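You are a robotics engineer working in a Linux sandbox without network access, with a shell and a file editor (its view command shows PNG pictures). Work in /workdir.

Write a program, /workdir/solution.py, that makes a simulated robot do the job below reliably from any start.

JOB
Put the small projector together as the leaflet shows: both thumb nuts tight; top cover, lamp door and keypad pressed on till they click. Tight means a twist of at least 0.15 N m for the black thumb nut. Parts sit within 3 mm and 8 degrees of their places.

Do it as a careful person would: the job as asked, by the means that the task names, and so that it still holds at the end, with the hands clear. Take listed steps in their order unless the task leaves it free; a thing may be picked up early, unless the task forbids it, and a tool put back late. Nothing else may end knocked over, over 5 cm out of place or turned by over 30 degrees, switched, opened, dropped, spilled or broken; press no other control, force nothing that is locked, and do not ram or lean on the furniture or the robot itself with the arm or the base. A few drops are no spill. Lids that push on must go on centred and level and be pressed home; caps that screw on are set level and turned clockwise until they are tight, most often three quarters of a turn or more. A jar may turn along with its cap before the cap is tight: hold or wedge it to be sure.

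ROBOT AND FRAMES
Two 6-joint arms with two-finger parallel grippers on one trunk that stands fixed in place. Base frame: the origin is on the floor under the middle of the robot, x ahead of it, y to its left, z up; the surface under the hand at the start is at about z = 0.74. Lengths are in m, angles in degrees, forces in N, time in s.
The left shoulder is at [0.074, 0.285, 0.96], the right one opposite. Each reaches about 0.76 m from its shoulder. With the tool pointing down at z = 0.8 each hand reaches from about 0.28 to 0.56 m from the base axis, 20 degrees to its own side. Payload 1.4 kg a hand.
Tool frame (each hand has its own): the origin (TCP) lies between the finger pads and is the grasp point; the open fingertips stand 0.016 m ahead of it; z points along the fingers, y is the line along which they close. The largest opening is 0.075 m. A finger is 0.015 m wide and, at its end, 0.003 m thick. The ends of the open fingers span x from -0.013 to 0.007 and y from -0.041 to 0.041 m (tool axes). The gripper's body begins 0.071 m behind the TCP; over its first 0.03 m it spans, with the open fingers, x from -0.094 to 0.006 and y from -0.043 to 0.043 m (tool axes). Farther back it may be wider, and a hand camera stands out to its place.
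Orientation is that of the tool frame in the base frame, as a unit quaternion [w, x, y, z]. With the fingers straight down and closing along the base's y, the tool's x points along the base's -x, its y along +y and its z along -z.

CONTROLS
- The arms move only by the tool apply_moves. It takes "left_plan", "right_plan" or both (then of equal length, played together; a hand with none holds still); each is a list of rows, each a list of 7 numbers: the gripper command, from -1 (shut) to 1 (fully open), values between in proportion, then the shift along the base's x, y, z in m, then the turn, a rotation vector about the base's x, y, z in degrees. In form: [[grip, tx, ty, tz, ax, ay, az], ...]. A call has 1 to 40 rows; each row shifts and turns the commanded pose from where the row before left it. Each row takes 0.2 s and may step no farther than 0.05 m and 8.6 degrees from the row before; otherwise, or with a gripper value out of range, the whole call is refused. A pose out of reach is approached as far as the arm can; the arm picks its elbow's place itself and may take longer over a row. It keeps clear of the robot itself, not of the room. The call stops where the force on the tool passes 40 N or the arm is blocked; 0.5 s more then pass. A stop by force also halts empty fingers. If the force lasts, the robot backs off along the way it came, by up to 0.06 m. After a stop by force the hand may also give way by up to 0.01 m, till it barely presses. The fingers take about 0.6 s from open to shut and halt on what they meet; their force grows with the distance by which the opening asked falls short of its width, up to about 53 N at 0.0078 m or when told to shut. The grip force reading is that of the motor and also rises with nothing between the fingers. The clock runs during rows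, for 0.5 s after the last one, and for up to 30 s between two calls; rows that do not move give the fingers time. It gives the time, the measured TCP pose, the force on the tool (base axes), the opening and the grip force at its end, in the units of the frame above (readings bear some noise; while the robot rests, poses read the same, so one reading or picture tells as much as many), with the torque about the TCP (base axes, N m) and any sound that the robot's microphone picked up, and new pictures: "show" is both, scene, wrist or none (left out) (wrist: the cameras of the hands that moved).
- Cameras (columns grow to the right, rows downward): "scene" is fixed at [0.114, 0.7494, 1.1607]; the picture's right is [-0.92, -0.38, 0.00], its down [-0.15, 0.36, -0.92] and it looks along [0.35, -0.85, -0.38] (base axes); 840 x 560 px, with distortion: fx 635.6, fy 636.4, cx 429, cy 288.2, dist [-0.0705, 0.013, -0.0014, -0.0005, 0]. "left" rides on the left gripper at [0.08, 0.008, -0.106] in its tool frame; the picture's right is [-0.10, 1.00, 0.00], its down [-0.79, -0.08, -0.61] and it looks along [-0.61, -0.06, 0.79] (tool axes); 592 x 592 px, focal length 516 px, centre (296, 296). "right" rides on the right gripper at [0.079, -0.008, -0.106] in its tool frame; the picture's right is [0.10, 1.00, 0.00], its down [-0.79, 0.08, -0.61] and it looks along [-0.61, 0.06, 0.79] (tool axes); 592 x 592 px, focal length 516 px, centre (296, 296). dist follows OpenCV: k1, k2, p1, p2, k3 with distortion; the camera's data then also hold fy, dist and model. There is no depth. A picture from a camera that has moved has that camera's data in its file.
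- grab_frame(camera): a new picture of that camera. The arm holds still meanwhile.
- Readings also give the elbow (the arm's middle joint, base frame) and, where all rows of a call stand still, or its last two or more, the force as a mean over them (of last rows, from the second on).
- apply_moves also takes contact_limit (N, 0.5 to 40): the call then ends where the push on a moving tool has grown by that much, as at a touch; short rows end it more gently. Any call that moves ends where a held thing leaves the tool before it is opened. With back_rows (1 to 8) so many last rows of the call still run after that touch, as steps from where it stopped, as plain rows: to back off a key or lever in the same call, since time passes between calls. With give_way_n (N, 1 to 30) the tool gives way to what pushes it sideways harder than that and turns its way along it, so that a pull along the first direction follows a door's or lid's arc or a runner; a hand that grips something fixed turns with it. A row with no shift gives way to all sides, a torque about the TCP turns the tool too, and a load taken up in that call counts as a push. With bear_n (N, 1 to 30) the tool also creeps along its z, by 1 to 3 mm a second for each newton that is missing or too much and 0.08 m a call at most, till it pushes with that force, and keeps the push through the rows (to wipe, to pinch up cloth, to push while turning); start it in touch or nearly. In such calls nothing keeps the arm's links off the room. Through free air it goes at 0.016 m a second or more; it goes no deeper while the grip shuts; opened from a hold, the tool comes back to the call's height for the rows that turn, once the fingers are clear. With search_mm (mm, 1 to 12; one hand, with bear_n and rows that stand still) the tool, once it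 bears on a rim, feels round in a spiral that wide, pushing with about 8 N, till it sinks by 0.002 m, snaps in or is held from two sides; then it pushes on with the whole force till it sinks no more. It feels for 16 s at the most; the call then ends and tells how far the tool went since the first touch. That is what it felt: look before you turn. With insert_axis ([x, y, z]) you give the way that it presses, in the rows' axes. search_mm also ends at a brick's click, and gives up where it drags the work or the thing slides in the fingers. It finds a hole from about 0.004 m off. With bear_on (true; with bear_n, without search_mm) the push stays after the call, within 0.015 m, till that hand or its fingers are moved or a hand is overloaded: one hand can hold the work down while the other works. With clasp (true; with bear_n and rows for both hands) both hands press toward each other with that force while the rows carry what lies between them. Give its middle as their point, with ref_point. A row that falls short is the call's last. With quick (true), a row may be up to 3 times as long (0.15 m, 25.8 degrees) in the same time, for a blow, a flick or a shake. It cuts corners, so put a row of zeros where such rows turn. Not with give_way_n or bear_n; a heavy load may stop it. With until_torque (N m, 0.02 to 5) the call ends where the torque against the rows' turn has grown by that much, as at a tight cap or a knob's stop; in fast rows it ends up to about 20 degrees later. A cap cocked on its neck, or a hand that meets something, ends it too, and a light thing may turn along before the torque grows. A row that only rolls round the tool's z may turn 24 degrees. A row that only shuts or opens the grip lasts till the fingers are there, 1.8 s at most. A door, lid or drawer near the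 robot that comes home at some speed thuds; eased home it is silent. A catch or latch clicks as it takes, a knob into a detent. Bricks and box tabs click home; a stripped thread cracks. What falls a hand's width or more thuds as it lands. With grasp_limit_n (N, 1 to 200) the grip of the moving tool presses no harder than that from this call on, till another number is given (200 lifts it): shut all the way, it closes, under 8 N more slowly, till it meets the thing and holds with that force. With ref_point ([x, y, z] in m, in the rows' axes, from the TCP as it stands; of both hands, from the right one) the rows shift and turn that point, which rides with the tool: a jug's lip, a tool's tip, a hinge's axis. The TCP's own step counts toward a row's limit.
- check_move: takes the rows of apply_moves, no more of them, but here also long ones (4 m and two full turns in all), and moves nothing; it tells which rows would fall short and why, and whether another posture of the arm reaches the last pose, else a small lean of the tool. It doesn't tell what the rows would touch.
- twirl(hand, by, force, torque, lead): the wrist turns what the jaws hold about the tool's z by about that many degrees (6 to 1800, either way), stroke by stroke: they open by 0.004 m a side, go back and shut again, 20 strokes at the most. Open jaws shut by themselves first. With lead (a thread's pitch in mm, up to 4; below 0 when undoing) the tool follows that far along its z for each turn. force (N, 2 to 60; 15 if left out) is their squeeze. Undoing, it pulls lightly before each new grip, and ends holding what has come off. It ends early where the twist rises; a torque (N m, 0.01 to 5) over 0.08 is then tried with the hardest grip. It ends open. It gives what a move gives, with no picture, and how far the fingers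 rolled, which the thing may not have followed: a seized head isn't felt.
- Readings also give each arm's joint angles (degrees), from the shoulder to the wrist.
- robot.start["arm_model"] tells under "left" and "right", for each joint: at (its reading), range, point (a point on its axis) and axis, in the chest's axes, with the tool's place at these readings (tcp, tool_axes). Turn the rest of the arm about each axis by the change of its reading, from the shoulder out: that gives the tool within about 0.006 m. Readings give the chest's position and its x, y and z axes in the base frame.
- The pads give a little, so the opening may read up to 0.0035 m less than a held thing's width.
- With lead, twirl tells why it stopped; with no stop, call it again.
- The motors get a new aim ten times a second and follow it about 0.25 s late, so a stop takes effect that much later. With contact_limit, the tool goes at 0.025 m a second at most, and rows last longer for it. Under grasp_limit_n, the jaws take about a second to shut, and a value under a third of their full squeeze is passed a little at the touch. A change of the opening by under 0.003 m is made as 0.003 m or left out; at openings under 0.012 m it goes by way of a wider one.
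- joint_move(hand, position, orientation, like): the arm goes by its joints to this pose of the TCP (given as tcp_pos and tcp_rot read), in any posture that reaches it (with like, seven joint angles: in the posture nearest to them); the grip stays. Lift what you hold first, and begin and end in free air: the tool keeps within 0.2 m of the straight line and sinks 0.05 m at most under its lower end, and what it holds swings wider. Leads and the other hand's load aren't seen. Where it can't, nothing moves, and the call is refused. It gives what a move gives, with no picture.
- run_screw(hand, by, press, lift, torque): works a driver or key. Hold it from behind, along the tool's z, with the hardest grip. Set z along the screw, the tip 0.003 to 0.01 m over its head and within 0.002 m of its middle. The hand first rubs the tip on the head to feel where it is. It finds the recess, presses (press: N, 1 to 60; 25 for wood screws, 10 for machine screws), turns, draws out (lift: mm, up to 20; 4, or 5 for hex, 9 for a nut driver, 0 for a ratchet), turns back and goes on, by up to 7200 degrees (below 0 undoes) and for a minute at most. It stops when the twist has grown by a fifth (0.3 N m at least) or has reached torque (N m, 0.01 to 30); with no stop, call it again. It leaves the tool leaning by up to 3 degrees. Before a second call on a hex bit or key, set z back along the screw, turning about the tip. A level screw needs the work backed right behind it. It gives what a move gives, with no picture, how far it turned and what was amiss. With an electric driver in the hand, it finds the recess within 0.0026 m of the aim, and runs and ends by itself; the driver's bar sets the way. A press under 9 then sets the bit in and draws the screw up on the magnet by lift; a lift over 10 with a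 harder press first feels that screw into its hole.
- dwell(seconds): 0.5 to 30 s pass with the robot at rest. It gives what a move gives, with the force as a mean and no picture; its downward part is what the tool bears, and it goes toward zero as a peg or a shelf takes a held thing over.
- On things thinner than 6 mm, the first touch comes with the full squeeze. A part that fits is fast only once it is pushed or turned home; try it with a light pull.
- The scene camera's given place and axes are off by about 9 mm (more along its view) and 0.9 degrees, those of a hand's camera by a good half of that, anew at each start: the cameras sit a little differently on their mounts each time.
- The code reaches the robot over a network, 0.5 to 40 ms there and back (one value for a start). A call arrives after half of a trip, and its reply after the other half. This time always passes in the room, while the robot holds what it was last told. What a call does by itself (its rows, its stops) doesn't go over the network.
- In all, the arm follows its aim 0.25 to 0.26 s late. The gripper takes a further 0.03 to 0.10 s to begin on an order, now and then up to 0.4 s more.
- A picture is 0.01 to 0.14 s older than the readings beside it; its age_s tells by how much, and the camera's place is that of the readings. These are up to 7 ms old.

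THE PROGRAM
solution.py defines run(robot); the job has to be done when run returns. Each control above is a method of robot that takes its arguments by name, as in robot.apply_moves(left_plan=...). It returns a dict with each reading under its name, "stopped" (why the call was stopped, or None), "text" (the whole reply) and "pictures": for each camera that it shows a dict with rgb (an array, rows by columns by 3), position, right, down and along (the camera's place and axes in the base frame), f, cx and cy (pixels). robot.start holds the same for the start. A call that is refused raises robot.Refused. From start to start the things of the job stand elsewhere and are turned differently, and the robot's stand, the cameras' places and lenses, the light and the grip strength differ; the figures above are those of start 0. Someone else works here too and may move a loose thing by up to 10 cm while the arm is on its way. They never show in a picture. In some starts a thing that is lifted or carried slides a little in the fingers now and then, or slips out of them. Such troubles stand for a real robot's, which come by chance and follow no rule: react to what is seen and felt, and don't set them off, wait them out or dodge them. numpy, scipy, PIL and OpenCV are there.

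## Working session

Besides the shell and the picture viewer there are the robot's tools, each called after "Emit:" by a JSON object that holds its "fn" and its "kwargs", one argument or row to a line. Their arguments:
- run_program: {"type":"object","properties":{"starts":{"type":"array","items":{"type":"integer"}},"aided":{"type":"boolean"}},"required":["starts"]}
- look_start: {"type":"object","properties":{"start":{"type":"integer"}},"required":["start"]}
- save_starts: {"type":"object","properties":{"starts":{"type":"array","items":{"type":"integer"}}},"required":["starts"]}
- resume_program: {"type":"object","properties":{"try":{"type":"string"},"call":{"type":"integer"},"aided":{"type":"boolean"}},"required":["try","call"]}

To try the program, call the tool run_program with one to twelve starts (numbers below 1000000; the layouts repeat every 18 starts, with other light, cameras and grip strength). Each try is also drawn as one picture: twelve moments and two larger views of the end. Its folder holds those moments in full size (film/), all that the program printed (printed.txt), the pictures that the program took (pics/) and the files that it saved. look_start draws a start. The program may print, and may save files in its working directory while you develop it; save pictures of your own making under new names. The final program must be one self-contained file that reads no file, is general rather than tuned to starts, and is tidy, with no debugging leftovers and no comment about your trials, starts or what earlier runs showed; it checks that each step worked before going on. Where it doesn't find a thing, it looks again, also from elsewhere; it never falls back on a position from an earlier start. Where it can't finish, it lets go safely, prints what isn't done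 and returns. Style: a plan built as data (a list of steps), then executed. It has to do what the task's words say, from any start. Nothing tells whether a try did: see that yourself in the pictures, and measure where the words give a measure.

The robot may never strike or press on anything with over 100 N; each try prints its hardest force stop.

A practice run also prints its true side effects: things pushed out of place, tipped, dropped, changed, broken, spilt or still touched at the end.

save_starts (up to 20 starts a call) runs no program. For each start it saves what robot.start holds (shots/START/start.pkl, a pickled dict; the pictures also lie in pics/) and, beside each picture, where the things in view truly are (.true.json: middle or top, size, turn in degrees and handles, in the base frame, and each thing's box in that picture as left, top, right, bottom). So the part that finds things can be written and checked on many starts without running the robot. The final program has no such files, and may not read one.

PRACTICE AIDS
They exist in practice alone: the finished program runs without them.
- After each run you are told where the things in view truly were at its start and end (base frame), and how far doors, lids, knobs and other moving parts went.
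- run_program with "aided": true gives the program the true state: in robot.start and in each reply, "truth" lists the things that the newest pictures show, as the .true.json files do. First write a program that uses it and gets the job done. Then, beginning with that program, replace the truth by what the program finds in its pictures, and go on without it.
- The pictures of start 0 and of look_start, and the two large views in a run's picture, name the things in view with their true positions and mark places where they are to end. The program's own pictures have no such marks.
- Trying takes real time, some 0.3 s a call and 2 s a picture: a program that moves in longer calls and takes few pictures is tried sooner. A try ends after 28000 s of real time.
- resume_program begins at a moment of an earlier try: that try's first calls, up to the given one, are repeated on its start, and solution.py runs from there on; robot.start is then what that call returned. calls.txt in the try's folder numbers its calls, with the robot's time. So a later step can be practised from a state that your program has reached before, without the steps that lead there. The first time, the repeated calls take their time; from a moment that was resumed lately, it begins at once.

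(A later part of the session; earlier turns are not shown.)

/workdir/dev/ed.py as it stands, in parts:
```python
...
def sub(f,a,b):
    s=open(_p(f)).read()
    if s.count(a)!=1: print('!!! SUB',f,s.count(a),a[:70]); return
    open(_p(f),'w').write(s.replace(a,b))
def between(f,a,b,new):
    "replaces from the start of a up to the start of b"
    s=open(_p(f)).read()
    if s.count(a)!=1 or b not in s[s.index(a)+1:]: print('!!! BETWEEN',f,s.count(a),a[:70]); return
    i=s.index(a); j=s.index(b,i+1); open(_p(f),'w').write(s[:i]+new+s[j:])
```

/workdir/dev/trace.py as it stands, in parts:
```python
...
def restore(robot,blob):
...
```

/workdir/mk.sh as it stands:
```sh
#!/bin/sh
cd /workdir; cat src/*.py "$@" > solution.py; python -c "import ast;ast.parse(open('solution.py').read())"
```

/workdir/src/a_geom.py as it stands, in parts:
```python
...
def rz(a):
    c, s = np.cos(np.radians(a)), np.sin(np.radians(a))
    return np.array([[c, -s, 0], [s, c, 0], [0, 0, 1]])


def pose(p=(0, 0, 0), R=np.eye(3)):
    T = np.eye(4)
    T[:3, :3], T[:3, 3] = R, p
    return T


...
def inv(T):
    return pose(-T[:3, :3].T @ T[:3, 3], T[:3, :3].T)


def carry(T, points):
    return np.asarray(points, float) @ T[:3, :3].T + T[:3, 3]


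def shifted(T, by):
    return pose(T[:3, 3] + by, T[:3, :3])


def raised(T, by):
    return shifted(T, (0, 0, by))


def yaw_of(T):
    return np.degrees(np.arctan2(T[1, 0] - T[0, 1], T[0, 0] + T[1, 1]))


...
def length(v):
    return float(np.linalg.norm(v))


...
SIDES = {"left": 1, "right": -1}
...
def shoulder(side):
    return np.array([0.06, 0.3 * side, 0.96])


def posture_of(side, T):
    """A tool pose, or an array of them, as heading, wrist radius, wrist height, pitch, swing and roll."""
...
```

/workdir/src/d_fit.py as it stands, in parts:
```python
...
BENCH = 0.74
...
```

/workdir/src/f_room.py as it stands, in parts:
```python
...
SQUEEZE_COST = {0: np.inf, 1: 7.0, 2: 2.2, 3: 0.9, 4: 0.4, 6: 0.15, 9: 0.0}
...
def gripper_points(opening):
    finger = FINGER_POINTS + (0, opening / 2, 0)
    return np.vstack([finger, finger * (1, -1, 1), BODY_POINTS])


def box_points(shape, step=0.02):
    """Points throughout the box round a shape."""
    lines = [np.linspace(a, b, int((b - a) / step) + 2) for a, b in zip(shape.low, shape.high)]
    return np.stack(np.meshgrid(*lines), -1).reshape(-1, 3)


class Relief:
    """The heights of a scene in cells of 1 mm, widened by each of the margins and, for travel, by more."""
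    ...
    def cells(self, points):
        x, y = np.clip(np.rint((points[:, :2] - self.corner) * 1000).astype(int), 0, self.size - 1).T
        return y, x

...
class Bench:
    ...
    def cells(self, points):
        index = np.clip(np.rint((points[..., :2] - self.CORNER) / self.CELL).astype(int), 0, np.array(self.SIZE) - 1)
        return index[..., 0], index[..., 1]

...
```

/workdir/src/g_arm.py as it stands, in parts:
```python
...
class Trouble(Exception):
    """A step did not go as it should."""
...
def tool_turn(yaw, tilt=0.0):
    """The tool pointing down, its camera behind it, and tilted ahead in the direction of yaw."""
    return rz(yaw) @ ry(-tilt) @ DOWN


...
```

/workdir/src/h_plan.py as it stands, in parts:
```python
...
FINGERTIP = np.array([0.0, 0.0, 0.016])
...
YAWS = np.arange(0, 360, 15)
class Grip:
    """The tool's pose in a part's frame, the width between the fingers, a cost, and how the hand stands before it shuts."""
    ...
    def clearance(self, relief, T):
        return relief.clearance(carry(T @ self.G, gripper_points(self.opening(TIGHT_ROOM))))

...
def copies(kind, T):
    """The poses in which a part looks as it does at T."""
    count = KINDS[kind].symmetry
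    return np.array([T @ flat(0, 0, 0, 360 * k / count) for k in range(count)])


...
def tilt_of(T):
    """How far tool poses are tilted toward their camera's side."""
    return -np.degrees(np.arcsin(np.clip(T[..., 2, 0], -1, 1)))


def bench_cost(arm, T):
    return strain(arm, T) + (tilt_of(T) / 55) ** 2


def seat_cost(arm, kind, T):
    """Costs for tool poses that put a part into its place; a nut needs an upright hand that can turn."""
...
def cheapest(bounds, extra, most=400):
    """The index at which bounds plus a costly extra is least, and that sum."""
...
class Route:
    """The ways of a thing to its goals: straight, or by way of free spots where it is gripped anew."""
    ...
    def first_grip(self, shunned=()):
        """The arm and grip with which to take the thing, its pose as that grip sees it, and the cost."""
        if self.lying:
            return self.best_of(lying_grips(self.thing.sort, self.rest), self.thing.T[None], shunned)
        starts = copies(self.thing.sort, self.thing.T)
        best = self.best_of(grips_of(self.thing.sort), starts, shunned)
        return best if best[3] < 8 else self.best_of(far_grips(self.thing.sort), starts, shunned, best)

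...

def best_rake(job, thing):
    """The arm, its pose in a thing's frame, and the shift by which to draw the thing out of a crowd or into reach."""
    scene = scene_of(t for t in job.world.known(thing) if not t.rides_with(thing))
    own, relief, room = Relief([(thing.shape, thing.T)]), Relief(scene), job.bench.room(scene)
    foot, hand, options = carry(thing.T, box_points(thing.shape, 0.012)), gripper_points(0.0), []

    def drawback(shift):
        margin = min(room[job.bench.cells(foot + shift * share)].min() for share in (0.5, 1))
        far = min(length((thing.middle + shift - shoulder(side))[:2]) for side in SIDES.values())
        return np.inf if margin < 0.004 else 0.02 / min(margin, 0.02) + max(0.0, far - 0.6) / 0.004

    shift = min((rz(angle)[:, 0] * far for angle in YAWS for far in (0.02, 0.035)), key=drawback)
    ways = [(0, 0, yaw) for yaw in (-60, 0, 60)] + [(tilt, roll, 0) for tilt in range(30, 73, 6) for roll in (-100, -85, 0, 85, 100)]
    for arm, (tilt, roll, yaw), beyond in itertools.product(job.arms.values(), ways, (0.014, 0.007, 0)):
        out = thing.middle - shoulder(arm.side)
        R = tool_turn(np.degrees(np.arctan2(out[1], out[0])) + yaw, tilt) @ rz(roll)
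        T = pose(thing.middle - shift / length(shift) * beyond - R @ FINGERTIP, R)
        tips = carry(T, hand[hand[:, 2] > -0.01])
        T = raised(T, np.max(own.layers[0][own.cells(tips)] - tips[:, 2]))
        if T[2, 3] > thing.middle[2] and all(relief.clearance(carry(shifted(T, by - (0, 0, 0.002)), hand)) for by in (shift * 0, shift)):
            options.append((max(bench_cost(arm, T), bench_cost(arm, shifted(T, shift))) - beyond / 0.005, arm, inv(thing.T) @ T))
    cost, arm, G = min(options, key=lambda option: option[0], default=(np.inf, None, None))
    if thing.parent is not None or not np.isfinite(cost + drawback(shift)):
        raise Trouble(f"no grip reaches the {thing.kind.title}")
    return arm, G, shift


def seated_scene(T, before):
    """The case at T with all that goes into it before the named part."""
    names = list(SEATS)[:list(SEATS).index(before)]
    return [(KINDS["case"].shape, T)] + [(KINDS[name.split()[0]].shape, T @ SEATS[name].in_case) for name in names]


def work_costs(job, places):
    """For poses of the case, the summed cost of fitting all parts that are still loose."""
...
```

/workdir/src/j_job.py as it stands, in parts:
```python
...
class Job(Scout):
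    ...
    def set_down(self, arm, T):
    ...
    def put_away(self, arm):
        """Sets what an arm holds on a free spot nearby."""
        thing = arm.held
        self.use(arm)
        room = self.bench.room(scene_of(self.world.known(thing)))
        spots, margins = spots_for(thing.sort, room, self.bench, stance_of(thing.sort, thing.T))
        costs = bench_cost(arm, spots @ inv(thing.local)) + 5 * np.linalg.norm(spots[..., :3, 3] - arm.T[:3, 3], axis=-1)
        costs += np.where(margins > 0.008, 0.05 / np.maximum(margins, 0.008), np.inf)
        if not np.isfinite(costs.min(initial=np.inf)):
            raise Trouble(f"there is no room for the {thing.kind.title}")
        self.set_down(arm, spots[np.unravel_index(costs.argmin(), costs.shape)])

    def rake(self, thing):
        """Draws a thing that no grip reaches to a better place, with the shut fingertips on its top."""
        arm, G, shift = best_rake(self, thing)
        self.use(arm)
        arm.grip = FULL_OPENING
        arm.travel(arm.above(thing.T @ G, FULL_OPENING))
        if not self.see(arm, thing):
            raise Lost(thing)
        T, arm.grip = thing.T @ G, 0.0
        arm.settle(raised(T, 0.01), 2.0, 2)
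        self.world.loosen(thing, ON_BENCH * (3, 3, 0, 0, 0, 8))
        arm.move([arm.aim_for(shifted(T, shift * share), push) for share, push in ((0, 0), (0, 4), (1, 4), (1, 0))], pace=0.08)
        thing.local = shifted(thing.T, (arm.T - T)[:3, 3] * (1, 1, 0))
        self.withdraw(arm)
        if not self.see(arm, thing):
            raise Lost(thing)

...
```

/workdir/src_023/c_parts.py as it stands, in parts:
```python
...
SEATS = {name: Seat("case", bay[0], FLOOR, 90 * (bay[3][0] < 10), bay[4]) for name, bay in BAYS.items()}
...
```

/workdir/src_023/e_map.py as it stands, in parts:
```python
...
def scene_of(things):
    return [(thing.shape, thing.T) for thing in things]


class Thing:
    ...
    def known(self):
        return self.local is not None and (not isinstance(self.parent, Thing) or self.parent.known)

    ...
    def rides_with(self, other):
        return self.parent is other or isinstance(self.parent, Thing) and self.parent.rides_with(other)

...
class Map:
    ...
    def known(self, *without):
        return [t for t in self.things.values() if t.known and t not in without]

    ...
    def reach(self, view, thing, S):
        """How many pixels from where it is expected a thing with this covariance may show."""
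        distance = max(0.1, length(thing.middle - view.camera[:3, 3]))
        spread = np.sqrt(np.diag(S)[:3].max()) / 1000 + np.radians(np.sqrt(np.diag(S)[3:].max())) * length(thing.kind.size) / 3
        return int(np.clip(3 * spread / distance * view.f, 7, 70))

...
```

View /workdir/v/s.jpg

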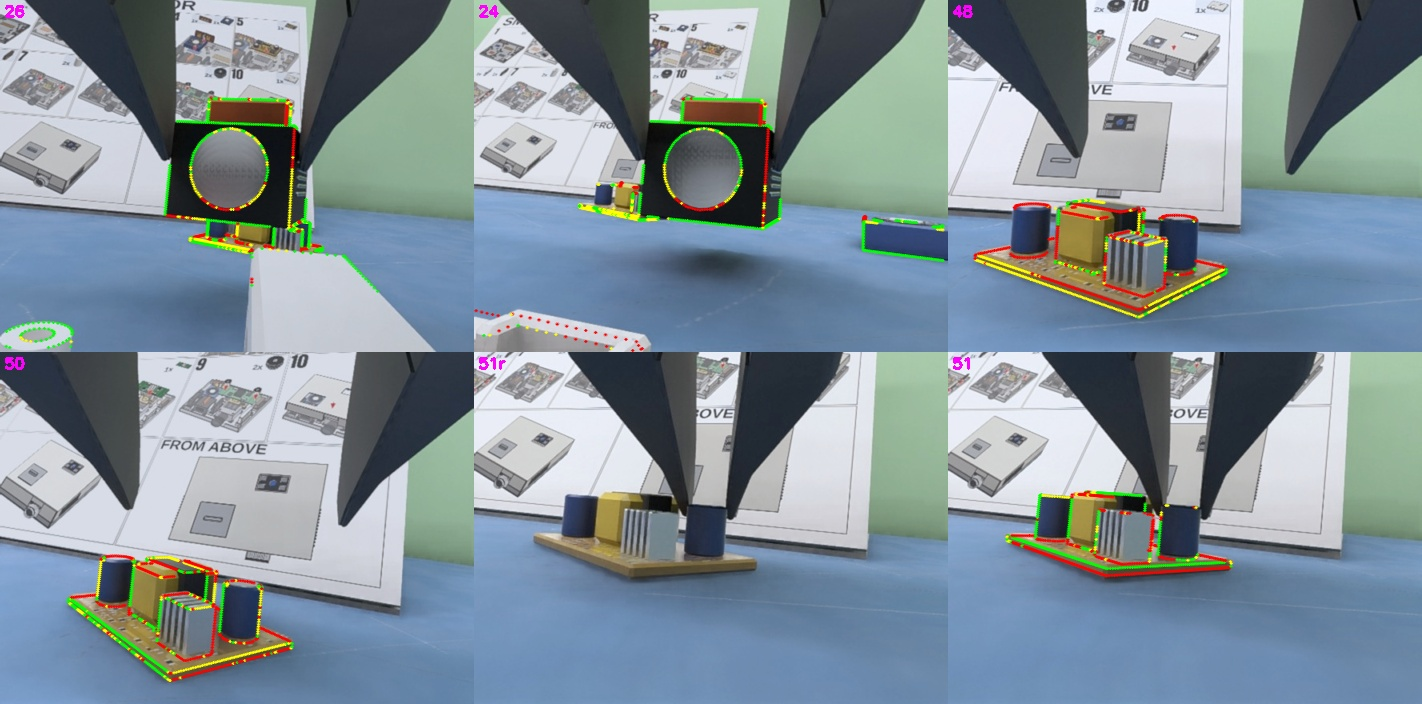

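```bash
cd /workdir && grep -h -A5 "PICK mains" runs/02[1-6]*/trace.txt | grep -E "PICK|descended|closed" | cut -c1-100 | paste - - - | cut -c1-170; cat dev/trace.py
```

```text
 557.2   PICK mains right at [ 423.5 -419. ] tilt -0 w 26	 573.3     descended [-0.3 -0.4 -0.9 -0.1 -0.1 -0.1]	 574.7     closed 25.5 25.9
 592.0   PICK mains right at [ 567.9 -356.9] tilt 18 w 26	 602.5     descended [-0.1 -0.6  0.6  0.2  0.1  0. ]	 603.8     closed 25.5 27.8
 140.7   PICK mains right at [394.8 -95.4] tilt -0 w 26	 157.9     descended [-0.8  0.7  0.2  0.1 -0.2 -0. ]	 159.3     closed 25.6 26.7
 525.2   PICK mains right at [ 425.6 -599.1] tilt 0 w 26	 541.3     descended [-0.8  0.2 -0.6  0.3  0.5 -0.2]	 542.6     closed 25.6 26.5
 484.9   PICK mains right at [ 742.8 -386.2] tilt 50 w 26	 496.9     descended [ 0.5 -0.9  0.1  0.3  0.4  0.3]	 498.8     closed 25.5 26.4
 512.6   PICK mains right at [ 545.5 -264.7] tilt 10 w 26	 522.8     descended [ 2.1  0.4  2.4  0.3 -0.1  0.1]	 524.1     closed 25.5 30.5
 492.0   PICK mains right at [ 666.3 -209.3] tilt 32 w 26 	 506.2     descended [-0.9  0.5  0.7 -0.1  0.   0.2]	 507.5     closed 25.5 28.4
 522.8   PICK mains right at [ 567.7 -239.7] tilt 0 w 26 	 539.2     descended [ 0.1  0.1 -1.2 -0.2 -0.1  0. ]	 540.5     closed 25.5 27.2
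 529.5   PICK mains right at [ 715.7 -394. ] tilt 54 w 26 	 543.8     descended [ 0.1 -0.1 -0.7  0.1  0.  -0.1]	 545.1     closed 25.6 29.7
 558.4   PICK mains right at [ 449.2 -529.7] tilt -0 w 26 	 570.0     descended [1.6 0.6 1.8 0.  0.  0. ]	 571.4     closed 25.5 29.4
 506.3   PICK mains right at [ 573.  -363.9] tilt 10 w 26 	 521.2     descended [-0.3 -0.8  1.  -0.   0.1 -0.3]	 522.8     closed 25.5 29.3
 534.1   PICK mains right at [ 570.2 -363.9] tilt 10 w 26 	 545.5     descended [ 2.7  1.1  1.1 -0.1 -0.1  0.2]	 546.9     closed 25.5 27.6
 743.7   PICK mains right at [ 760.1 -181.2] tilt 56 w 13 	 755.3     descended [ -7.5  -0.1 -11.5  -0.4   2.4   0.3]	 756.6     closed 0.0 43.6
 765.2   PICK mains right at [ 760.1 -152.4] tilt 56 w 13 	 781.6     descended [-5.4 -2.9 -9.  -0.5  1.9 -0.5]	 783.0     closed 12.7 27.1
 801.1   PICK mains right at [444.7   3.1] tilt -10 w 26 	 812.8     descended [-0.4  1.   0.6  0.2  0.1  0.1]	 814.1     closed 25.5 28.0

# ======== development instrumentation
import pickle,time,traceback,os,io,zlib,sys
np.set_printoptions(precision=1,suppress=True,linewidth=200)
DEV=dict(log=[],t=0.0,truth={},verbose=False,t0=time.time(),out=None,brief=[],n=0,step=0)
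def say(*a):
    if DEV['out'] is None: DEV['out']=open('trace.txt','w')
    print(f"{DEV['t']:6.1f}",*a,file=DEV['out'],flush=True)
def extra(o): return {k:v for k,v in o.items() if not k.startswith('stopped in') and not any(k.startswith(p) for p in('left_','right_','chest','truth','pictures','text','time_s')) and 'allow a turn' not in k and 'so far' not in k and v}
class Proxy:
    def __init__(s,r): s._r=r; s.start=r.start; s.Refused=r.Refused
    def __getattr__(s,n):
        f=getattr(s._r,n)
        def call(**k):
            o=f(**k); DEV['t']=o.get('time_s',DEV['t']); DEV['n']+=1
            if n=='grab_frame': DEV['truth']=o.get('truth')
            elif extra(o): say('      !',n,{a:b for a,b in k.items() if 'plan' not in a},extra(o))
            return o
        return call
def wrap_(cls,name,before=None,after=None):
    f=getattr(cls,name)
    def g(self,*a,**k):
        c=before(self,*a,**k) if before else None
        r=f(self,*a,**k)
        if after: after(self,r,c,*a,**k)
        return r
    setattr(cls,name,g)
_obs=Map.observe
def observe_(self,view,thing,slack=None):
    T=thing.T; f=_obs(self,view,thing,slack); d=twist(f.T,T)
    if f.count>=25 and (DEV['verbose'] or not thing.fitted or thing.sort in('nut','cover')): view.__dict__.setdefault('notes',[]).append(f"{thing.name}{'' if slack is None else '~'} {f.share:.2f}/{f.count}"+(f" s{f.surprise:.0f}" if f.surprise>8 else '')+(f" d{length(d[:3]):.1f},{length(d[3:]):.1f}")+('' if f.good else ' REJ'))
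    return f
Map.observe=observe_
def snap(job,arm,view):
    DEV['log'].append(dict(t=DEV['t'],hand=arm.hand,jpg=cv2.imencode('.jpg',np.clip(view.raw,0,255).astype(np.uint8),[1,94])[1],f=view.f,centre=view.centre,cam=view.camera,tool=arm.T,read=view.read,opening=arm.opening,things={t.name:t.T for t in job.world.known()},truth=DEV['truth'],held=arm.held and arm.held.name,parts=sum(t.fitted for t in job.world.known())))
def after_see(job,r,c,arm,*w):
    snap(job,arm,job.view); say(f"    see#{len(DEV['log'])-1}",' | '.join(getattr(job.view,'notes',[])))
wrap_(Scout,'see',after=after_see)
def after_scan(job,r,c,arm):
    snap(job,arm,job.view); say(f"    scan#{len(DEV['log'])-1}",arm.hand,' '.join(f'{t.name}:{t.merit:.1f}' for t in r),'| missing',len(job.missing()))
wrap_(Scout,'scan',after=after_scan)
def note(x): DEV['brief'].append(x)
wrap_(Scout,'find',before=lambda j,t:j.missing() and (say('  FIND',t.name,[m.name for m in j.missing()]),note('F')))
wrap_(Scout,'chart',after=lambda j,r,c,v:(say('  CHART',[t.name for t in j.missing()],{t.name:(*(t.T[:3,3]*1000).round().astype(int).tolist(),round(yaw_of(t.T)),round(lean_of(t.T))) for t in j.world.known()}),note(f'{len(v)}v')))
wrap_(Arm,'settle',before=lambda a,*x,**k:DEV['t'],after=lambda a,r,c,T,*x,**k:say('    settled',a.miss(T),'%.0fs'%(DEV['t']-c)))
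wrap_(Arm,'descend',after=lambda a,r,c,T,*x,**k:say('    descended',a.miss(T)))
wrap_(Arm,'push',after=lambda a,r,c,T:say('    pushed',a.clicked,twist(a.T,T)))
wrap_(Arm,'set_grip',after=lambda a,r,c,o,**k:o==0 and say('    closed %.1f'%(a.opening*1000),a.reply[a.hand+'_grasp_force']))
wrap_(Job,'pick',before=lambda j,a,t,g,s:say('  PICK',t.name,a.hand,'at',s[:2,3]*1000,'tilt %.0f w %.0f'%(tilt_of(s@g.G),g.width*1000),'' if g.approach is g else 'SKEW %.0f'%(g.approach.width*1000)))
wrap_(Job,'set_down',before=lambda j,a,T:(say('  SET',a.held.name,T[:2,3]*1000,round(yaw_of(T)),'lean %.0f'%lean_of(T)),note('h')))
wrap_(Job,'insert',before=lambda j,a,S:say('  INSERT',a.held.name,a.hand,'tilt %.0f'%tilt_of(S@inv(a.held.local))))
wrap_(Job,'feel_in',after=lambda j,r,c,a,goal,*e:(say('    felt',r,twist(a.T,goal(0)),a.reply[a.hand+'_contact_force'],'z %.1f'%(a.read[2,3]*1000)),r or note('x')))
def after_seated(j,r,c,t,rest):
    S=min(copies(t.sort,rest),key=lambda S:gap_between(t.local,S)[1]); say('    seated' if r else '    NOT SEATED',twist(t.local,S)); r or note('N')
wrap_(Job,'is_seated',after=after_seated)
def after_play(a,r,c,path,*x,**k): DEV.setdefault('moves',[]).append(dict(t=DEV['t'],side=a.side,before=c,aim=a.aim,read=a.read,F=a.reply[a.hand+'_contact_force'],M=a.reply[a.hand+'_wrist_torque'],why=r,held=a.held and a.held.name,opening=a.opening))
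wrap_(Arm,'play',before=lambda a,*x,**k:(a.aim,a.read),after=after_play)
wrap_(Map,'touches',before=lambda w,t,h,S,x:say('    touches',twist(t.T,h.T@S)))
wrap_(Thing,'forget',before=lambda t:t.known and DEV['step'] and (say('  FORGET',t.name),note('g')))
wrap_(Job,'feel_rim',after=lambda j,r,c,*a:say('    rim %.1f'%(r*1000)))
wrap_(Bench,'block',before=lambda b,c:(say('  BLOCK',c.sum()),note('B')))
wrap_(Job,'rake',before=lambda j,t:(say('  RAKE',t.name,t.T[:3,3]*1000,yaw_of(t.T)),note('R')),after=lambda j,r,c,t:say('  raked',t.T[:3,3]*1000,yaw_of(t.T)))
wrap_(Job,'stroke',after=lambda j,r,c,a,at,*x:say('    stroke',round(r[0]),'%.2f'%r[1],x[2:],[round(v*100) for v in x[1][-3:]],twist(a.T,at(r[0])),a.force,a.torque,'%.1f'%(a.opening*1000)))
def before_recover(j,*a):
    say('  RECOVER',a and a[0] and a[0].name); note('T')
wrap_(Job,'recover',before=before_recover)
_ti=Trouble.__init__
def ti_(s,*a): _ti(s,*a); say('  TROUBLE',*a)
Trouble.__init__=ti_
SHARED={**{id(k):('kind',n) for n,k in KINDS.items()},**{id(k.shape):('shape',n) for n,k in KINDS.items()}}
class Pk(pickle.Pickler):
    def persistent_id(s,o):
        if isinstance(o,Proxy): return ('robot',0)
        if isinstance(o,type) and globals().get(o.__name__) is o and o is not Rotation: return ('cls',o.__name__)
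        return SHARED.get(id(o))
def dump(job,i):
    j=copy.copy(job); j.view=None; j.lookouts={a:l.view for a,l in job.lookouts.items()}; j.bench=copy.copy(job.bench); j.bench.points=j.bench.ground=None
    c=job.world['case']; sh,c.shape=c.shape,None; b=io.BytesIO(); Pk(b).dump(j); c.shape=sh
    pickle.dump(dict(step=i,t=DEV['t'],job=zlib.compress(b.getvalue())),open(f'state{i}.pkl','wb'))
def restore(robot,blob):
    d=pickle.loads(blob)
    class Up(pickle.Unpickler):
        def persistent_load(s,p): return robot if p[0]=='robot' else globals()[p[1]] if p[0]=='cls' else KINDS[p[1]] if p[0]=='kind' else KINDS[p[1]].shape
    j=Up(io.BytesIO(zlib.decompress(d['job']))).load(); b=j.bench; DEV['t']=d['t']
    b.points=b.CORNER+np.moveaxis(np.indices(b.SIZE),0,-1)*b.CELL; b.ground=np.dstack([b.points,np.full(b.SIZE,BENCH)]).reshape(-1,3)
    j.lookouts={a:Lookouts(a,v,b.places) for a,v in j.lookouts.items()}
    j.world['case'].shape=Shape(case_solids(min(12,sum(t.fitted for t in j.world.known()))))
    return j,d['step']
def save_logs():
    pickle.dump(DEV['log'],open('log.pkl','wb')); pickle.dump(DEV.get('moves'),open('moves.pkl','wb'))
_carry=carry_out
def carry_out(job,step):
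    i=PLAN.index(step) if step in PLAN else 99
    if i>DEV.get('stop',99) and i<99: return 'stopped for the test'
    say('STEP',i,step.words,'call',DEV['n']); DEV['step']=i; note(f' {i}:')
    if 0<i<99: dump(job,i)
    return _carry(job,step)
_run=run
def run(robot):
    global Job
    robot=Proxy(robot)
    try:
        if 'BLOB' in globals():
            job,first=restore(robot,BLOB)
            if 'patch' in globals(): patch(job)
            for step in PLAN[first:]:
                why=carry_out(job,step)
                if why: print('FAILED',step.words,why); break
            carry_out(job,LAST_STEP)
        else: _run(robot)
    except Exception: traceback.print_exc(file=sys.stdout); say(traceback.format_exc())
    finally:
        save_logs(); import re; print(re.sub(r' \d+:(?= |$)','',''.join(DEV['brief'])),'| step',DEV['step'],'real %.0f cpu %.0f'%(time.time()-DEV['t0'],time.process_time()))
```

```bash
cd /workdir && cat src/e_find.py src/i_scout.py
```

```text
# ---------------------------------------------------- finding things by their looks

LYING = {"fan": (90, -90), "wheel": (90,), "filter": (90,), "speaker": (90,), "ballast": (90,), "spacer": (90,)}
INNER, RING = 96, 48


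@functools.cache
def stances(kind):
    """The poses in which a thing may rest with its middle over the origin, upright first."""
    poses = []
    for angle in (0, *LYING.get(kind, ())):
        corners = KINDS[kind].shape.corners @ rx(angle).T
        middle = (corners.min(0) + corners.max(0)) / 2
        poses.append(pose((-middle[0], -middle[1], -corners[:, 2].min() * bool(angle)), rx(angle)))
    return poses


def stance_of(kind, T):
    return max(stances(kind), key=lambda rest: rest[2, :3] @ T[2, :3])


def at_rest(kind, T):
    """The pose near T in which a thing rests flat on the bench."""
    rest = stance_of(kind, T)
    moved = T @ inv(rest)
    return flat(*moved[:2, 3], BENCH, yaw_of(moved)) @ rest


def shades(rgb):
    """Colours as a brightness, two tints, and the leeway of the tints."""
    r, g, b = np.moveaxis(rgb, -1, 0)
    light = (r + g + b) / 3
    red, blue = (r - g) / (light + 40), (b - g) / (light + 40)
    return np.array([np.log(light + 40), red, blue, 0.085 + 0.35 * np.maximum(np.abs(red), np.abs(blue))])


def alike(found, due):
    """How well shades agree with those that are due."""
    off = ((found[0] - due[0]) / 0.3) ** 2 + ((found[1] - due[1]) ** 2 + (found[2] - due[2]) ** 2) / due[3] ** 2
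    return 1 / (1 + off / 2) ** 2


def evenly(items, count):
    return items[np.linspace(0, len(items) - 1, count).astype(int)]


@functools.cache
def sketches(kind, shape, stance, elevation):
    """A thing as seen from -x at each of some yaws: the yaws, points on it and round it, and its shades."""
    rest = stances(kind)[stance]
    period = 180 if stance else 360 // KINDS[kind].symmetry
    yaws = np.arange(0, period, 10 if length(KINDS[kind].size) > 0.1 else 15)
    R = ry(elevation) @ np.array([[0, 0, 1], [-1, 0, 0], [0, -1, 0]])
    camera = pose(carry(rest, KINDS[kind].middle) - R[:, 2] * (0.35 + length(KINDS[kind].size)), R)
    points, colours = [], []
    for yaw in yaws:
        T = flat(0, 0, 0, yaw) @ rest
        seen = carry(inv(camera) @ T, shape.corners)
        spots = seen[:, :2] / seen[:, 2:]
        step = np.sqrt(np.ptp(spots, axis=0).prod() / 500)
        grid = np.stack(np.meshgrid(*(np.arange(a - 4 * step, b + 4 * step, step) for a, b in zip(spots.min(0), spots.max(0)))), -1)
        rays, depth = grid.reshape(-1, 2), np.full(grid[..., 0].size, 9.0)
        faces = shape.cast(inv(camera) @ T, rays, depth)
        away = cv2.distanceTransform((faces < 0).reshape(grid.shape[:2]).astype(np.uint8), cv2.DIST_L2, 3).ravel()
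        inner, ring = evenly(np.flatnonzero(away == 0), INNER), evenly(np.flatnonzero((away > 1.5) & (away < 3.5)), RING)
        nearest = np.r_[inner, inner[np.linalg.norm(rays[ring, None] - rays[inner], axis=2).argmin(1)]]
        points.append(carry(camera, np.c_[rays[np.r_[inner, ring]], np.ones(len(nearest))] * depth[nearest, None]))
        colours.append(lit(shape, T, faces[nearest], rays[nearest], camera))
    return yaws, np.moveaxis(points, -1, 0).astype(np.float32), shades(np.array(colours)).astype(np.float32)


class Finder:
    """Rates poses of things by the colours that a view has on them and round them."""

    def __init__(self, view, hidden, where):
        self.view = view
        shown = ~hidden
        shown[[0, -1]], shown[:, [0, -1]] = False, False
        self.layers = np.array([*shades(cv2.GaussianBlur(view.rgb, (0, 0), 1.3))[:3], view.bare, shown], np.float32).reshape(5, -1)
        self.seeds = (cv2.blur(view.bare, (5, 5)) < 0.6) & shown & where

    def rate(self, places, headings, points, colours):
        """Scores of sketches, given by their points and shades, at places and turned by headings."""
        c, s = (f(np.radians(headings)).astype(np.float32)[..., None] for f in (np.cos, np.sin))
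        x, y, z = points
        px, py, pz = np.moveaxis((places - self.view.camera[:3, 3]).astype(np.float32)[..., None, :], -1, 0)
        x, y, z = px + c * x - s * y, py + s * x + c * y, pz + z
        u, v, w = (a * x + b * y + d * z for a, b, d in self.view.camera[:3, :3].T.astype(np.float32))
        scale = np.float32(self.view.f) / np.maximum(w, np.float32(0.01))
        column, row = (np.clip(a * scale + np.float32(middle + 0.5), 0, size - 1).astype(np.int32)
                       for a, middle, size in zip((u, v), self.view.centre, self.view.size))
        *found, bare, shown = self.layers.take(row * self.view.size[0] + column, 1)
        agreed, n = alike(found, colours), round(x.shape[-1] * INNER / (INNER + RING))
        inner = ((0.7 * agreed + 0.3 * (1 - bare)) * shown)[..., :n].sum(-1) / (shown[..., :n].sum(-1) + 1e-3)
        ring = (np.maximum(bare, 0.7 * (1 - agreed)) * shown)[..., n:].sum(-1) / (shown[..., n:].sum(-1) + 1e-3)
        share = shown.mean(-1)
        return inner * (0.3 + 0.7 * ring) * np.clip(0.55 + 0.6 * share, 0, 1) * (share > 0.35)

    def sightings(self, kind, shape, stance, least=0.42):
        """The likeliest poses of a thing in this stance, with their scores."""
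        view, rest, size = self.view, stances(kind)[stance], KINDS[kind].size
        spacing = np.clip(size[:2].min() / 7, 0.003, 0.03)
        every = max(2, int(spacing * view.f / 1.3 / (view.camera[2, 3] - BENCH)))
        pixels = np.argwhere(self.seeds[::every, ::every])[:, ::-1] * every
        places = view.on_level(pixels, BENCH + carry(rest, KINDS[kind].middle)[2])
        sight = places - view.camera[:3, 3]
        headings = np.degrees(np.arctan2(sight[:, 1], sight[:, 0]))
        elevations = np.rint(np.degrees(np.arctan2(-sight[:, 2], np.hypot(sight[:, 0], sight[:, 1]))) / 12).astype(int) * 12
        places[:, 2], rated = BENCH, []
        for elevation in np.unique(elevations[elevations > 0]).tolist():
            k = np.flatnonzero(elevations == elevation)
            yaws, points, colours = sketches(kind, shape, stance, elevation)
            rough = self.rate(places[k, None], headings[k, None], points[..., 4::8], colours[..., 4::8])
            i, j = np.unravel_index(np.argsort(-rough, axis=None)[:400], rough.shape)
            scores = self.rate(places[k[i]], headings[k[i]], points[:, j], colours[:, j])
            rated += [(score, a, yaws[b], points[:, b], colours[:, b]) for score, a, b in zip(scores, k[i], j) if score > 0.8 * least]
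        rated.sort(key=lambda item: -item[0])
        found = []
        while rated and len(found) < (10 if size.max() > 0.1 else 5):
            _, k, yaw, points, colours = rated[0]
            place, heading = places[k], headings[k]
            rated = [item for item in rated if length(places[item[1]] - place) > 0.4 * size[:2].max()
                     or abs(wrap(item[2] - yaw, 360 / KINDS[kind].symmetry)) > 40]
            for step in (1, 1, 0.5, 0.5, 0.25):
                moves = (np.indices((3, 3, 3)).reshape(3, -1).T - 1) * step
                tried = place + moves * (spacing, spacing, 0), heading + moves[:, 2] * 4
                scores = self.rate(*tried, points, colours)
                place, heading = (values[scores.argmax()] for values in tried)
            found.append((float(scores.max()), flat(*place, heading + yaw) @ rest))
        return [item for item in found if item[0] > least]


def pixels_over(view, shape, T):
    """A grid of pixels over a thing, also beyond the picture, and which of them the hand leaves free."""
    spots = view.project(carry(T, shape.corners))
    step = max(1.0, np.sqrt(np.ptp(spots, axis=0).prod() / 2500))
    pixels = np.stack(np.meshgrid(*(np.arange(a, b, step) for a, b in zip(spots.min(0), spots.max(0)))), -1).reshape(-1, 2)
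    column, row = np.clip(np.rint(pixels), 0, np.array(view.size) - 1).astype(int).T
    return pixels, view.inside(pixels) & ~view.hidden[row, column], shades(view.rgb[row, column]), step


def resemblance(view, shape, T, others):
    """How well the picture has a thing's colours at T, how well those of the scene without it, and how much would show."""
    pixels, free, found, _ = pixels_over(view, shape, T)
    _, thing, _, colour = view.draw(pixels, [(shape, T), *others])
    shown = free & (thing == 0)
    agreed = [alike(found, shades(due))[shown].sum() / max(1, shown.sum()) for due in (colour, view.draw(pixels, others)[3])]
    return *agreed, shown.sum() / max(1, np.sum(view.draw(pixels, [(shape, T)])[1] == 0))


def stands_free(view, shape, T, others):
    """What share of a thing's surroundings in the picture is bench or holder."""
    taken = view.hidden | view.cover([(shape, T), *others], 3)
    ring = view.cover([(shape, T)], 12) & ~taken
    found = shades(view.rgb[ring])
    ground = np.maximum(view.bare[ring], alike(found, shades(np.array(HOLDER_GREY, float))))
    return (np.sum(ground > 0.4) + 1) / (len(ground) + 1)


def preference(view, shape, A, B, others):
    """How clearly the picture favours a thing's pose A over B, judged where the two would look different."""
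    pixels, free, found, step = pixels_over(view, shape, A)
    (_, one, _, first), (_, other, _, second) = (view.draw(pixels, [(shape, T), *others]) for T in (A, B))
    telling = free & (one <= 0) & (other <= 0) & (np.abs(first - second).max(1) > 45)
    return np.sum((alike(found, shades(first)) - alike(found, shades(second)))[telling]) / (telling.sum() + 120 / step ** 2)


# ---------------------------------------------------------------- looking

NUDGED = np.array([5, 5, 0, 0, 0, 6])
IN_HAND = np.array([0.6, 0.3, 0.6, 0.4, 0.8, 0.4])
SLID = np.array([5, 0.5, 5, 2, 9, 2])


def overlap(*pair):
    """Whether two things would take up the same room."""
    small, large = sorted(pair, key=lambda thing: length(thing.kind.size))
    points = carry(inv(large.T) @ small.T, small.kind.middle + (box_points(small.shape, 0.01) - small.kind.middle) * 0.7)
    inside = np.all((points > large.shape.low - (0, 0, 0.02)) & (points < large.shape.high), 1)
    return inside.any() and (large.sort != "holder" or small.sort in LARGE)


def first_guess(kind):
    """Spreads of the pose of a thing that has just been found; a small one may stand on the holder."""
    return (40, 40, 0.2, 0.2, 0.2, 12) if kind in LARGE else (40, 40, 5, 3.5, 3.5, 12)


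class Scout:
    """The robot at its bench: what it knows of it, and how it finds out more."""

    def __init__(self, robot):
        start = robot.start
        self.world = Map({hand: inv(tool_pose(start, hand)) @ camera_pose(start["pictures"][hand]) for hand in SIDES})
        self.arms = {hand: Arm(robot, hand, self.world) for hand in SIDES}
        self.bench = Bench(scene_view(start["pictures"]["scene"]))
        self.robot, self.working, self.lookouts = robot, None, {}

    def park(self, arm):
        arm.travel(pose((0.3, 0.55 * arm.side, 0.96), tool_turn(40 * arm.side)), 0.93)

    def use(self, arm):
        """Gives the room over the bench to one arm."""
        if self.working not in (None, arm):
            self.park(self.working)
        self.working = arm

    def in_sight(self, arm):
        return sorted(self.world.in_sight(self.view), key=lambda thing: (thing is not arm.held, -length(thing.kind.size)))

    def see(self, arm, *wanted):
        """Takes a picture and learns from all that it shows; tells whether the wanted things are in it.

        Where something is amiss it looks a second time, and then forgets the things that have gone."""
        world = self.world
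        for _ in range(2):
            self.view, seen, gone = view, _, _ = arm.look(), set(), []
            for thing in self.in_sight(arm):
                if thing is arm.held:
                    world.loosen(thing, IN_HAND)
                fit = world.observe(view, thing)
                if not fit.good and (thing in wanted or thing is arm.held or world.has_gone(view, thing, fit)):
                    fit = world.observe(view, thing, SLID if thing is arm.held else NUDGED)
                if fit.good:
                    seen.add(thing)
                elif world.has_gone(view, thing, fit):
                    gone.append(thing)
            if seen.issuperset(wanted) and not gone:
                break
            arm.rest()
        for thing in gone:
            thing.forget()
        return seen.issuperset(wanted)

    def confirm(self, arm, confirmed):
        """Adds to a set the things that the last picture shows just where they are taken to be."""
        world, view = self.world, self.view
        for thing in self.in_sight(arm):
            if thing not in confirmed and thing.known and world.is_sharp(view, thing):
                fit = world.match(view, thing)
                if fit.count >= 30 and fit.surprise < 35 and fit.share >= (0.72 if thing.merit else 0.5):
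                    world.learn(view, thing, fit)
                    confirmed.add(thing)
                elif world.has_gone(view, thing, fit):
                    thing.forget()

    def try_out(self, model, T, others):
        """Fits a supposed thing to the last picture; returns it with its merit, which is zero for a poor fit."""
        thing = self.world.trial(model, self.world.resting(model.sort, T), first_guess(model.sort))
        fit = self.world.match(self.view, thing, T, others=scene_of(others))
        if fit.count >= 40 and fit.share > 0.68 and fit.surprise < 25:
            agreed, without, shown = resemblance(self.view, thing.shape, fit.T, scene_of(others))
            free = stands_free(self.view, thing.shape, fit.T, scene_of(t for t in others if t.sort != "holder"))
            merit = fit.share * agreed * fit.count ** 0.2 * min(1.0, free / 0.75)
            merit *= 1.4 if any(gap_between(fit.T, slot)[0] < 0.004 for slot in self.slots_for(model.sort)) else 1.0
            thing.merit = merit * (merit > 1.05 and agreed > without + 0.1 and shown > (0.35 if thing.sort in LARGE else 0.6))
        thing.local = fit.T
        return thing

    def slots_for(self, kind):
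        """The poses at which the holder, whichever way round it stands, would have a part of this kind."""
        holder = self.world["holder"]
        if kind not in SLOTS or holder not in self.world.in_sight(self.view):
            return []
        return [holder.T @ flat(0, way * SLOTS[kind] / 1000, FLOOR / 1000) for way in BOTH]

    def candidates(self, finder, model):
        """Poses at which the last picture may show a thing."""
        seen = [T for stance in range(len(stances(model.sort))) for _, T in finder.sightings(model.sort, model.looks, stance)]
        return seen + self.slots_for(model.sort)

    def adopt(self, found, confirmed):
        """Enters a find into the map, as a known thing or in place of weaker claims; returns a set of what it is."""
        world, view = self.world, self.view
        twins = [t for t in world.loose() if t.sort == found.sort]
        turns = (found.T, found.T @ HALF_TURN) if found.sort in TWO_FACED else copies(found.sort, found.T)
        for thing in (t for t in twins if t.known and t not in confirmed):
            fit = world.match(view, thing, min(turns, key=lambda T: gap_between(T, thing.T)[1]))
            if fit.surprise < 35 and fit.share > 0.6:
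                break
        else:
            rivals = [t for t in world.loose() if t.known and overlap(found, t)]
            thing = min(twins, key=lambda t: (t not in rivals, t.merit), default=None)
            if thing is None or any(t.merit * (1.5 if t in confirmed else 1) >= found.merit for t in rivals + [thing]):
                return set()
            for other in rivals + [thing]:
                other.forget()
            world.put(thing, world.resting(found.sort, found.T), first_guess(found.sort))
            thing.grounded = found.sort in LARGE
            fit = world.match(view, thing, found.T)
        world.learn(view, thing, fit)
        thing.merit = max(thing.merit, found.merit)
        return {thing}

    def scan(self, arm):
        """Takes a picture and enters into the map whatever it shows; returns the things that it is taken to show."""
        world, confirmed = self.world, set()
        self.view = view = arm.look()
        self.confirm(arm, confirmed)
        settled = {t for t in world.known(*confirmed)
                   if t.parent is not None or t.sightings > 1 and t.merit > 1.5 and world.is_sharp(view, t)}
        models = {t.sort: t for t in world.loose() if t not in settled and not (t in confirmed and t.merit > 1.5)}
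        sure = confirmed | settled.intersection(world.in_sight(view))
        hidden = view.hidden | view.cover(scene_of(t for t in sure if t.sort != "holder"), 2)
        pixels = np.indices(view.size[::-1])[::-1].reshape(2, -1).T
        on_bench = self.bench.possible[self.bench.cells(view.on_level(pixels, BENCH + 0.02))] > 0
        finder = Finder(view, hidden, on_bench.reshape(hidden.shape))
        for large in (True, False):
            before = view.camera
            found = [self.try_out(model, T, sure) for model in models.values()
                     if (model.sort in LARGE) == large for T in self.candidates(finder, model)]
            for thing in sorted((thing for thing in found if thing.merit), key=lambda thing: -thing.merit):
                thing = self.try_out(thing, view.camera @ inv(before) @ thing.T, sure)
                if thing.merit:
                    sure = {t for t in sure | self.adopt(thing, sure | settled) if t.known}
        confirmed |= sure - settled
        self.confirm(arm, confirmed)
        return [thing for thing in confirmed | sure if thing.known]

    def missing(self):
        return [thing for thing in self.world.loose() if not thing.certain]

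    def search(self, interest, done):
        """Looks wherever there is most of interest, till the gain that is left says it is done; returns the views."""
        bench, views = self.bench, []
        interest = (interest * bench.possible)[bench.COARSE].ravel()
        costs = {arm: spots.costs.copy() for arm, spots in self.lookouts.items() if arm.held is None or arm.held.sort not in LARGE}
        for _ in range(32):
            puzzling = [thing for thing in self.missing() if thing.known]
            options = [(*self.lookouts[arm].best(arm.T, interest, puzzling, costs[arm]), arm) for arm in costs]
            index, gain, arm = max(options, key=lambda option: option[1] * (1.0 if option[2] is self.working else 0.45))
            if done(gain):
                break
            self.use(arm)
            arm.travel(self.lookouts[arm].poses[index], 0.92)
            costs[arm][index] += 10
            shown = scene_of(thing for thing in self.scan(arm) if thing.certain and thing.sort != "holder")
            odd = bench.as_shown(self.view, self.view.hidden | (self.view.bare > 0.5) | self.view.cover(shown, 10))[0]
            odd = cv2.dilate(cv2.morphologyEx(odd, cv2.MORPH_OPEN, disc(1)), disc(5))[bench.COARSE].ravel()
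            interest = interest * (1 - np.where(odd, 0.6, 0.95) * self.lookouts[arm].shown_from(arm.T))
            views.append(self.view.without_colours())
        self.ground_all()
        return views

    def ground_all(self):
        for thing in self.world.known():
            if not thing.grounded and self.world["holder"].known:
                self.world.ground(thing)
                thing.grounded = True

    def chart(self, views):
        """Notes where these views show the bare bench, and where the leaflet stands."""
        scene = scene_of(self.world.known())
        for view in views:
            view.camera = view.eye.camera(view.read)
            self.bench.note(view, scene)
        self.bench.votes += self.bench.covered(scene)
        self.world.put(self.world["leaflet"], self.bench.leaflet_pose(scene), np.zeros(6))

    def survey(self):
        """Gets to know the hands, the bench and all that is on it."""
        for arm in self.arms.values():
            self.park(arm)
        for arm in self.arms.values():
            self.lookouts[arm] = Lookouts(arm, arm.find_fingers(), self.bench.places)
        self.chart(self.search(self.bench.promise, lambda gain: gain < 12 and not self.missing()))
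        return True

    def find(self, wanted):
        """Looks for a thing and for any other that has gone: first about where they were, and then all over the bench."""
        for _ in range(8):
            due = [thing for thing in self.missing() if thing.searches < (3 if thing is wanted and not thing.known else 1)]
            if not due:
                break
            thing = min(due, key=lambda thing: thing is wanted)
            thing.searches += 1
            if thing.sort == "case":
                thing.looks = Shape(self.world.whole(thing))
            near = np.zeros(self.bench.SIZE) if thing.last is None else np.sum((self.bench.points - thing.last[:2]) ** 2, -1)
            self.search(np.exp(-near / 0.09 ** 2) + 0.02, lambda gain: thing.certain)
        if not wanted.known:
            raise Impossible(f"the {wanted.kind.title} is nowhere to be seen")

    def check_spot(self, thing, T):
        """Looks to make sure that the bench is bare where a thing is to stand."""
        spot = self.bench.covered([(thing.shape, T)])
        if not self.bench.is_free(spot, self.search(spot, lambda gain: gain < 2), scene_of(self.world.known())):
            raise Trouble(f"something is in the way of the {thing.kind.title}")
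```

```bash
cd /workdir && cat > /tmp/e1.py <<'EOF'
exec(open('dev/ed.py').read())
between('h_plan.py','def best_rake(job, thing):','def seated_scene(T, before):','''def best_rake(job, thing):
    """The arm, its pose in a thing's frame, and the shift by which to draw the thing out of a crowd or into reach."""
    scene = scene_of(t for t in job.world.known(thing) if not t.rides_with(thing))
    own, relief, room = Relief([(thing.shape, thing.T)], BENCH + 0.003), Relief(scene), job.bench.room(scene)
    foot, hand, options = carry(thing.T, box_points(thing.shape, 0.012)), gripper_points(0.0), []

    def drawback(shift):
        margin = min(room[job.bench.cells(foot + shift * share)].min() for share in (0.5, 1))
        far = min(length((thing.middle + shift - shoulder(side))[:2]) for side in SIDES.values())
        return np.inf if margin < 0.004 else 0.02 / min(margin, 0.02) + max(0.0, far - 0.6) / 0.004

    def resting(T):
        ends = carry(T, hand[hand[:, 2] > -0.03])
        return raised(T, np.max(own.layers[0][own.cells(ends)] - ends[:, 2]))

    shift = min((rz(angle)[:, 0] * far for angle in YAWS for far in (0.02, 0.035)), key=drawback)
    ways = [(0, 0, yaw) for yaw in (-60, 0, 60)] + [(tilt, roll, 0) for tilt in range(36, 67, 6) for roll in (-90, 0, 90)]
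    ahead, aside = -shift / length(shift), np.cross(shift, (0, 0, 1)) / length(shift)
    tips = [thing.middle + (ahead * a + aside * b) / 1000 for a in range(-9, 46, 3) for b in range(-15, 16, 5)]
    for arm, (tilt, roll, yaw) in itertools.product(job.arms.values(), ways):
        out = thing.middle - shoulder(arm.side)
        R = tool_turn(np.degrees(np.arctan2(out[1], out[0])) + yaw, tilt) @ rz(roll)
        tools = np.array([resting(pose(tip - R @ FINGERTIP, R)) for tip in tips])
        for T, tip, cost in zip(tools, tips, bench_cost(arm, tools)):
            hook = (resting(shifted(T, -0.012 * ahead)) - T)[2, 3] if np.isfinite(cost) else 0
            if hook > 0.0008 and all(relief.clearance(carry(shifted(T, by), hand)) for by in (0 * shift, shift)):
                options.append((cost + 0.02 / min(hook, 0.008) + 60 * length(tip - thing.middle), arm, inv(thing.T) @ T))
    cost, arm, G = min(options, key=lambda option: option[0], default=(np.inf, None, None))
    if thing.parent is not None or not np.isfinite(cost + drawback(shift)):
        raise Trouble(f"no grip reaches the {thing.kind.title}")
    return arm, G, shift


''')
sub('j_job.py','''"""Draws a thing that no grip reaches to a better place, with the shut fingertips on its top."""''','''"""Draws a thing that no grip reaches to a better place, with the shut fingertips hooked over it."""''')
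sub('j_job.py','''        if not np.isfinite(costs.min(initial=np.inf)):
            raise Trouble(f"there is no room for the {thing.kind.title}")
        self.set_down(arm, spots[np.unravel_index(costs.argmin(), costs.shape)])
''','''        grip, relief = Grip(inv(thing.local), arm.opening), arm.relief()
        index, _ = cheapest(costs, lambda *index: SQUEEZE_COST[grip.clearance(relief, raised(spots[index], 0.006))], 3000)
        if index is None:
            raise Trouble(f"there is no room for the {thing.kind.title}")
        self.set_down(arm, spots[index])
''')
EOF
python /tmp/e1.py; cat dev/ed.py; cat mkr.sh; cat > /tmp/t1.py <<'EOF'
import sys
exec(open('/workdir/dev/all.py').read())
exec(open('/workdir/dev/trace.py').read())
class R: 
    start=None; Refused=Exception
job,_=restore(R(),open('/workdir/runs/025_start14/state5.pkl','rb').read())
th=job.world['lamp']; print(th.T[:3,3]*1000,yaw_of(th.T))
L0=th.local.copy()
for dx in (-2,0,3,6,9):
    th.local=shifted(L0,(dx/1000,0,0))
    t=time.time()
    try:
        arm,G,shift=best_rake(job,th); T=th.T@G
        print(dx,arm.hand,'tip',(carry(T,FINGERTIP)-th.T[:3,3])*1000,'tip in part',carry(G,FINGERTIP)*1000,posture_of(arm.side,T),shift*1000,'%.1fs'%(time.time()-t))
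    except Trouble as e: print(dx,e)
EOF
cd /tmp && python /tmp/t1.py
```

```text
import os
def _p(f): return f'/workdir/{f}' if '/' in f else f'/workdir/src/{f}'
def sub(f,a,b):
    s=open(_p(f)).read()
    if s.count(a)!=1: print('!!! SUB',f,s.count(a),a[:70]); return
    open(_p(f),'w').write(s.replace(a,b))
def between(f,a,b,new):
    "replaces from the start of a up to the start of b"
    s=open(_p(f)).read()
    if s.count(a)!=1 or b not in s[s.index(a)+1:]: print('!!! BETWEEN',f,s.count(a),a[:70]); return
    i=s.index(a); j=s.index(b,i+1); open(_p(f),'w').write(s[:i]+new+s[j:])
#!/bin/sh
# mkr.sh run start state files... : build with an embedded state; prints the call to resume from
cd /workdir; R=runs/$(printf %03d $1)_start$2; S=$R/state$3.pkl; shift; shift; shift
python - $S $R <<'P'
import sys,base64,zlib,pickle
b=open(sys.argv[1],'rb').read(); t=pickle.loads(b)['t']
open('/tmp/blob.py','w').write(f"\nimport base64,zlib\nBLOB=zlib.decompress(base64.b64decode({base64.b64encode(zlib.compress(b))!r}))\n")
L=[l.split() for l in open(sys.argv[2]+'/calls.txt')]; print(sys.argv[2],'t',t,[l for l in L if abs(float(l[1])-t)<0.7])
P
./mk.sh /tmp/blob.py "$@"
[ 812.5 -347.4  739.7] -33.151943859828485
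-2 right tip [  2.9 -19.   48.1] tip in part [ 12.8 -14.3  48.1] [ -1.2   0.5  -0.   30.   -2.1 -88.8] [-30.3  17.5   0. ] 0.4s
0 right tip [  0.3 -17.5  49.1] tip in part [  9.8 -14.5  49.1] [ -1.1   0.5  -0.   30.   -2.2 -88.7] [-30.3  17.5   0. ] 0.4s
3 no grip reaches the lamp
6 no grip reaches the lamp
9 no grip reaches the lamp
```

```bash
cd /workdir && python - <<'EOF'
exec(open('dev/ed.py').read())
sub('h_plan.py','for tilt in range(36, 67, 6) for roll','for tilt in (40, 50, 56, 60, 63, 66) for roll')
EOF
cat >> /tmp/t1.py <<'EOF'
print(job.arms['right'].eye.numbers[:12])
th.local=L0
for dx in (-6,-4,-2,0):
    th.local=shifted(L0,(dx/1000,0,0)); host=job.world['case']
    r=Route(job,th,copies('lamp',host.T@SEATS['lamp'].S),lambda arm,tools: seat_cost(arm,'lamp',tools))
    a,g,s,c=r.first_grip(); print(dx,c,g and tilt_of(g.G))
EOF
cd /tmp && python /tmp/t1.py
```

```text
[ 812.5 -347.4  739.7] -33.151943859828485
-2 right tip [  2.9 -19.   48.4] tip in part [ 12.8 -14.3  48.4] [ -1.2   0.5  -0.1  27.   -2.2 -88.9] [-30.3  17.5   0. ] 0.4s
0 right tip [  0.3 -17.5  49.1] tip in part [  9.8 -14.5  49.1] [ -1.1   0.5  -0.   30.   -2.2 -88.7] [-30.3  17.5   0. ] 0.4s
3 right tip [  0.3 -17.5  49.3] tip in part [  9.8 -14.5  49.3] [ -1.    0.5  -0.1  27.   -2.3 -88.8] [-30.3  17.5   0. ] 0.4s
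6 no grip reaches the lamp
9 no grip reaches the lamp
[-0.2  0.6 -0.6  0.3  1.3  0.   0.1  1.9  0.4 -2.  -0.  -0.3]
-6 21.02905656115132 62.0
-4 29.37630387407407 64.00000000000001
-2 inf None
0 inf None
```

```bash
cd /workdir && echo "DEV['stop']=5" > /tmp/p.py && ./mkr.sh 25 14 5 dev/trace.py /tmp/p.py
```

```text
runs/025_start14 t 301.9 [['200', '301.9', 's', 'apply_moves'], ['201', '301.9', 's', 'grab_frame']]
```

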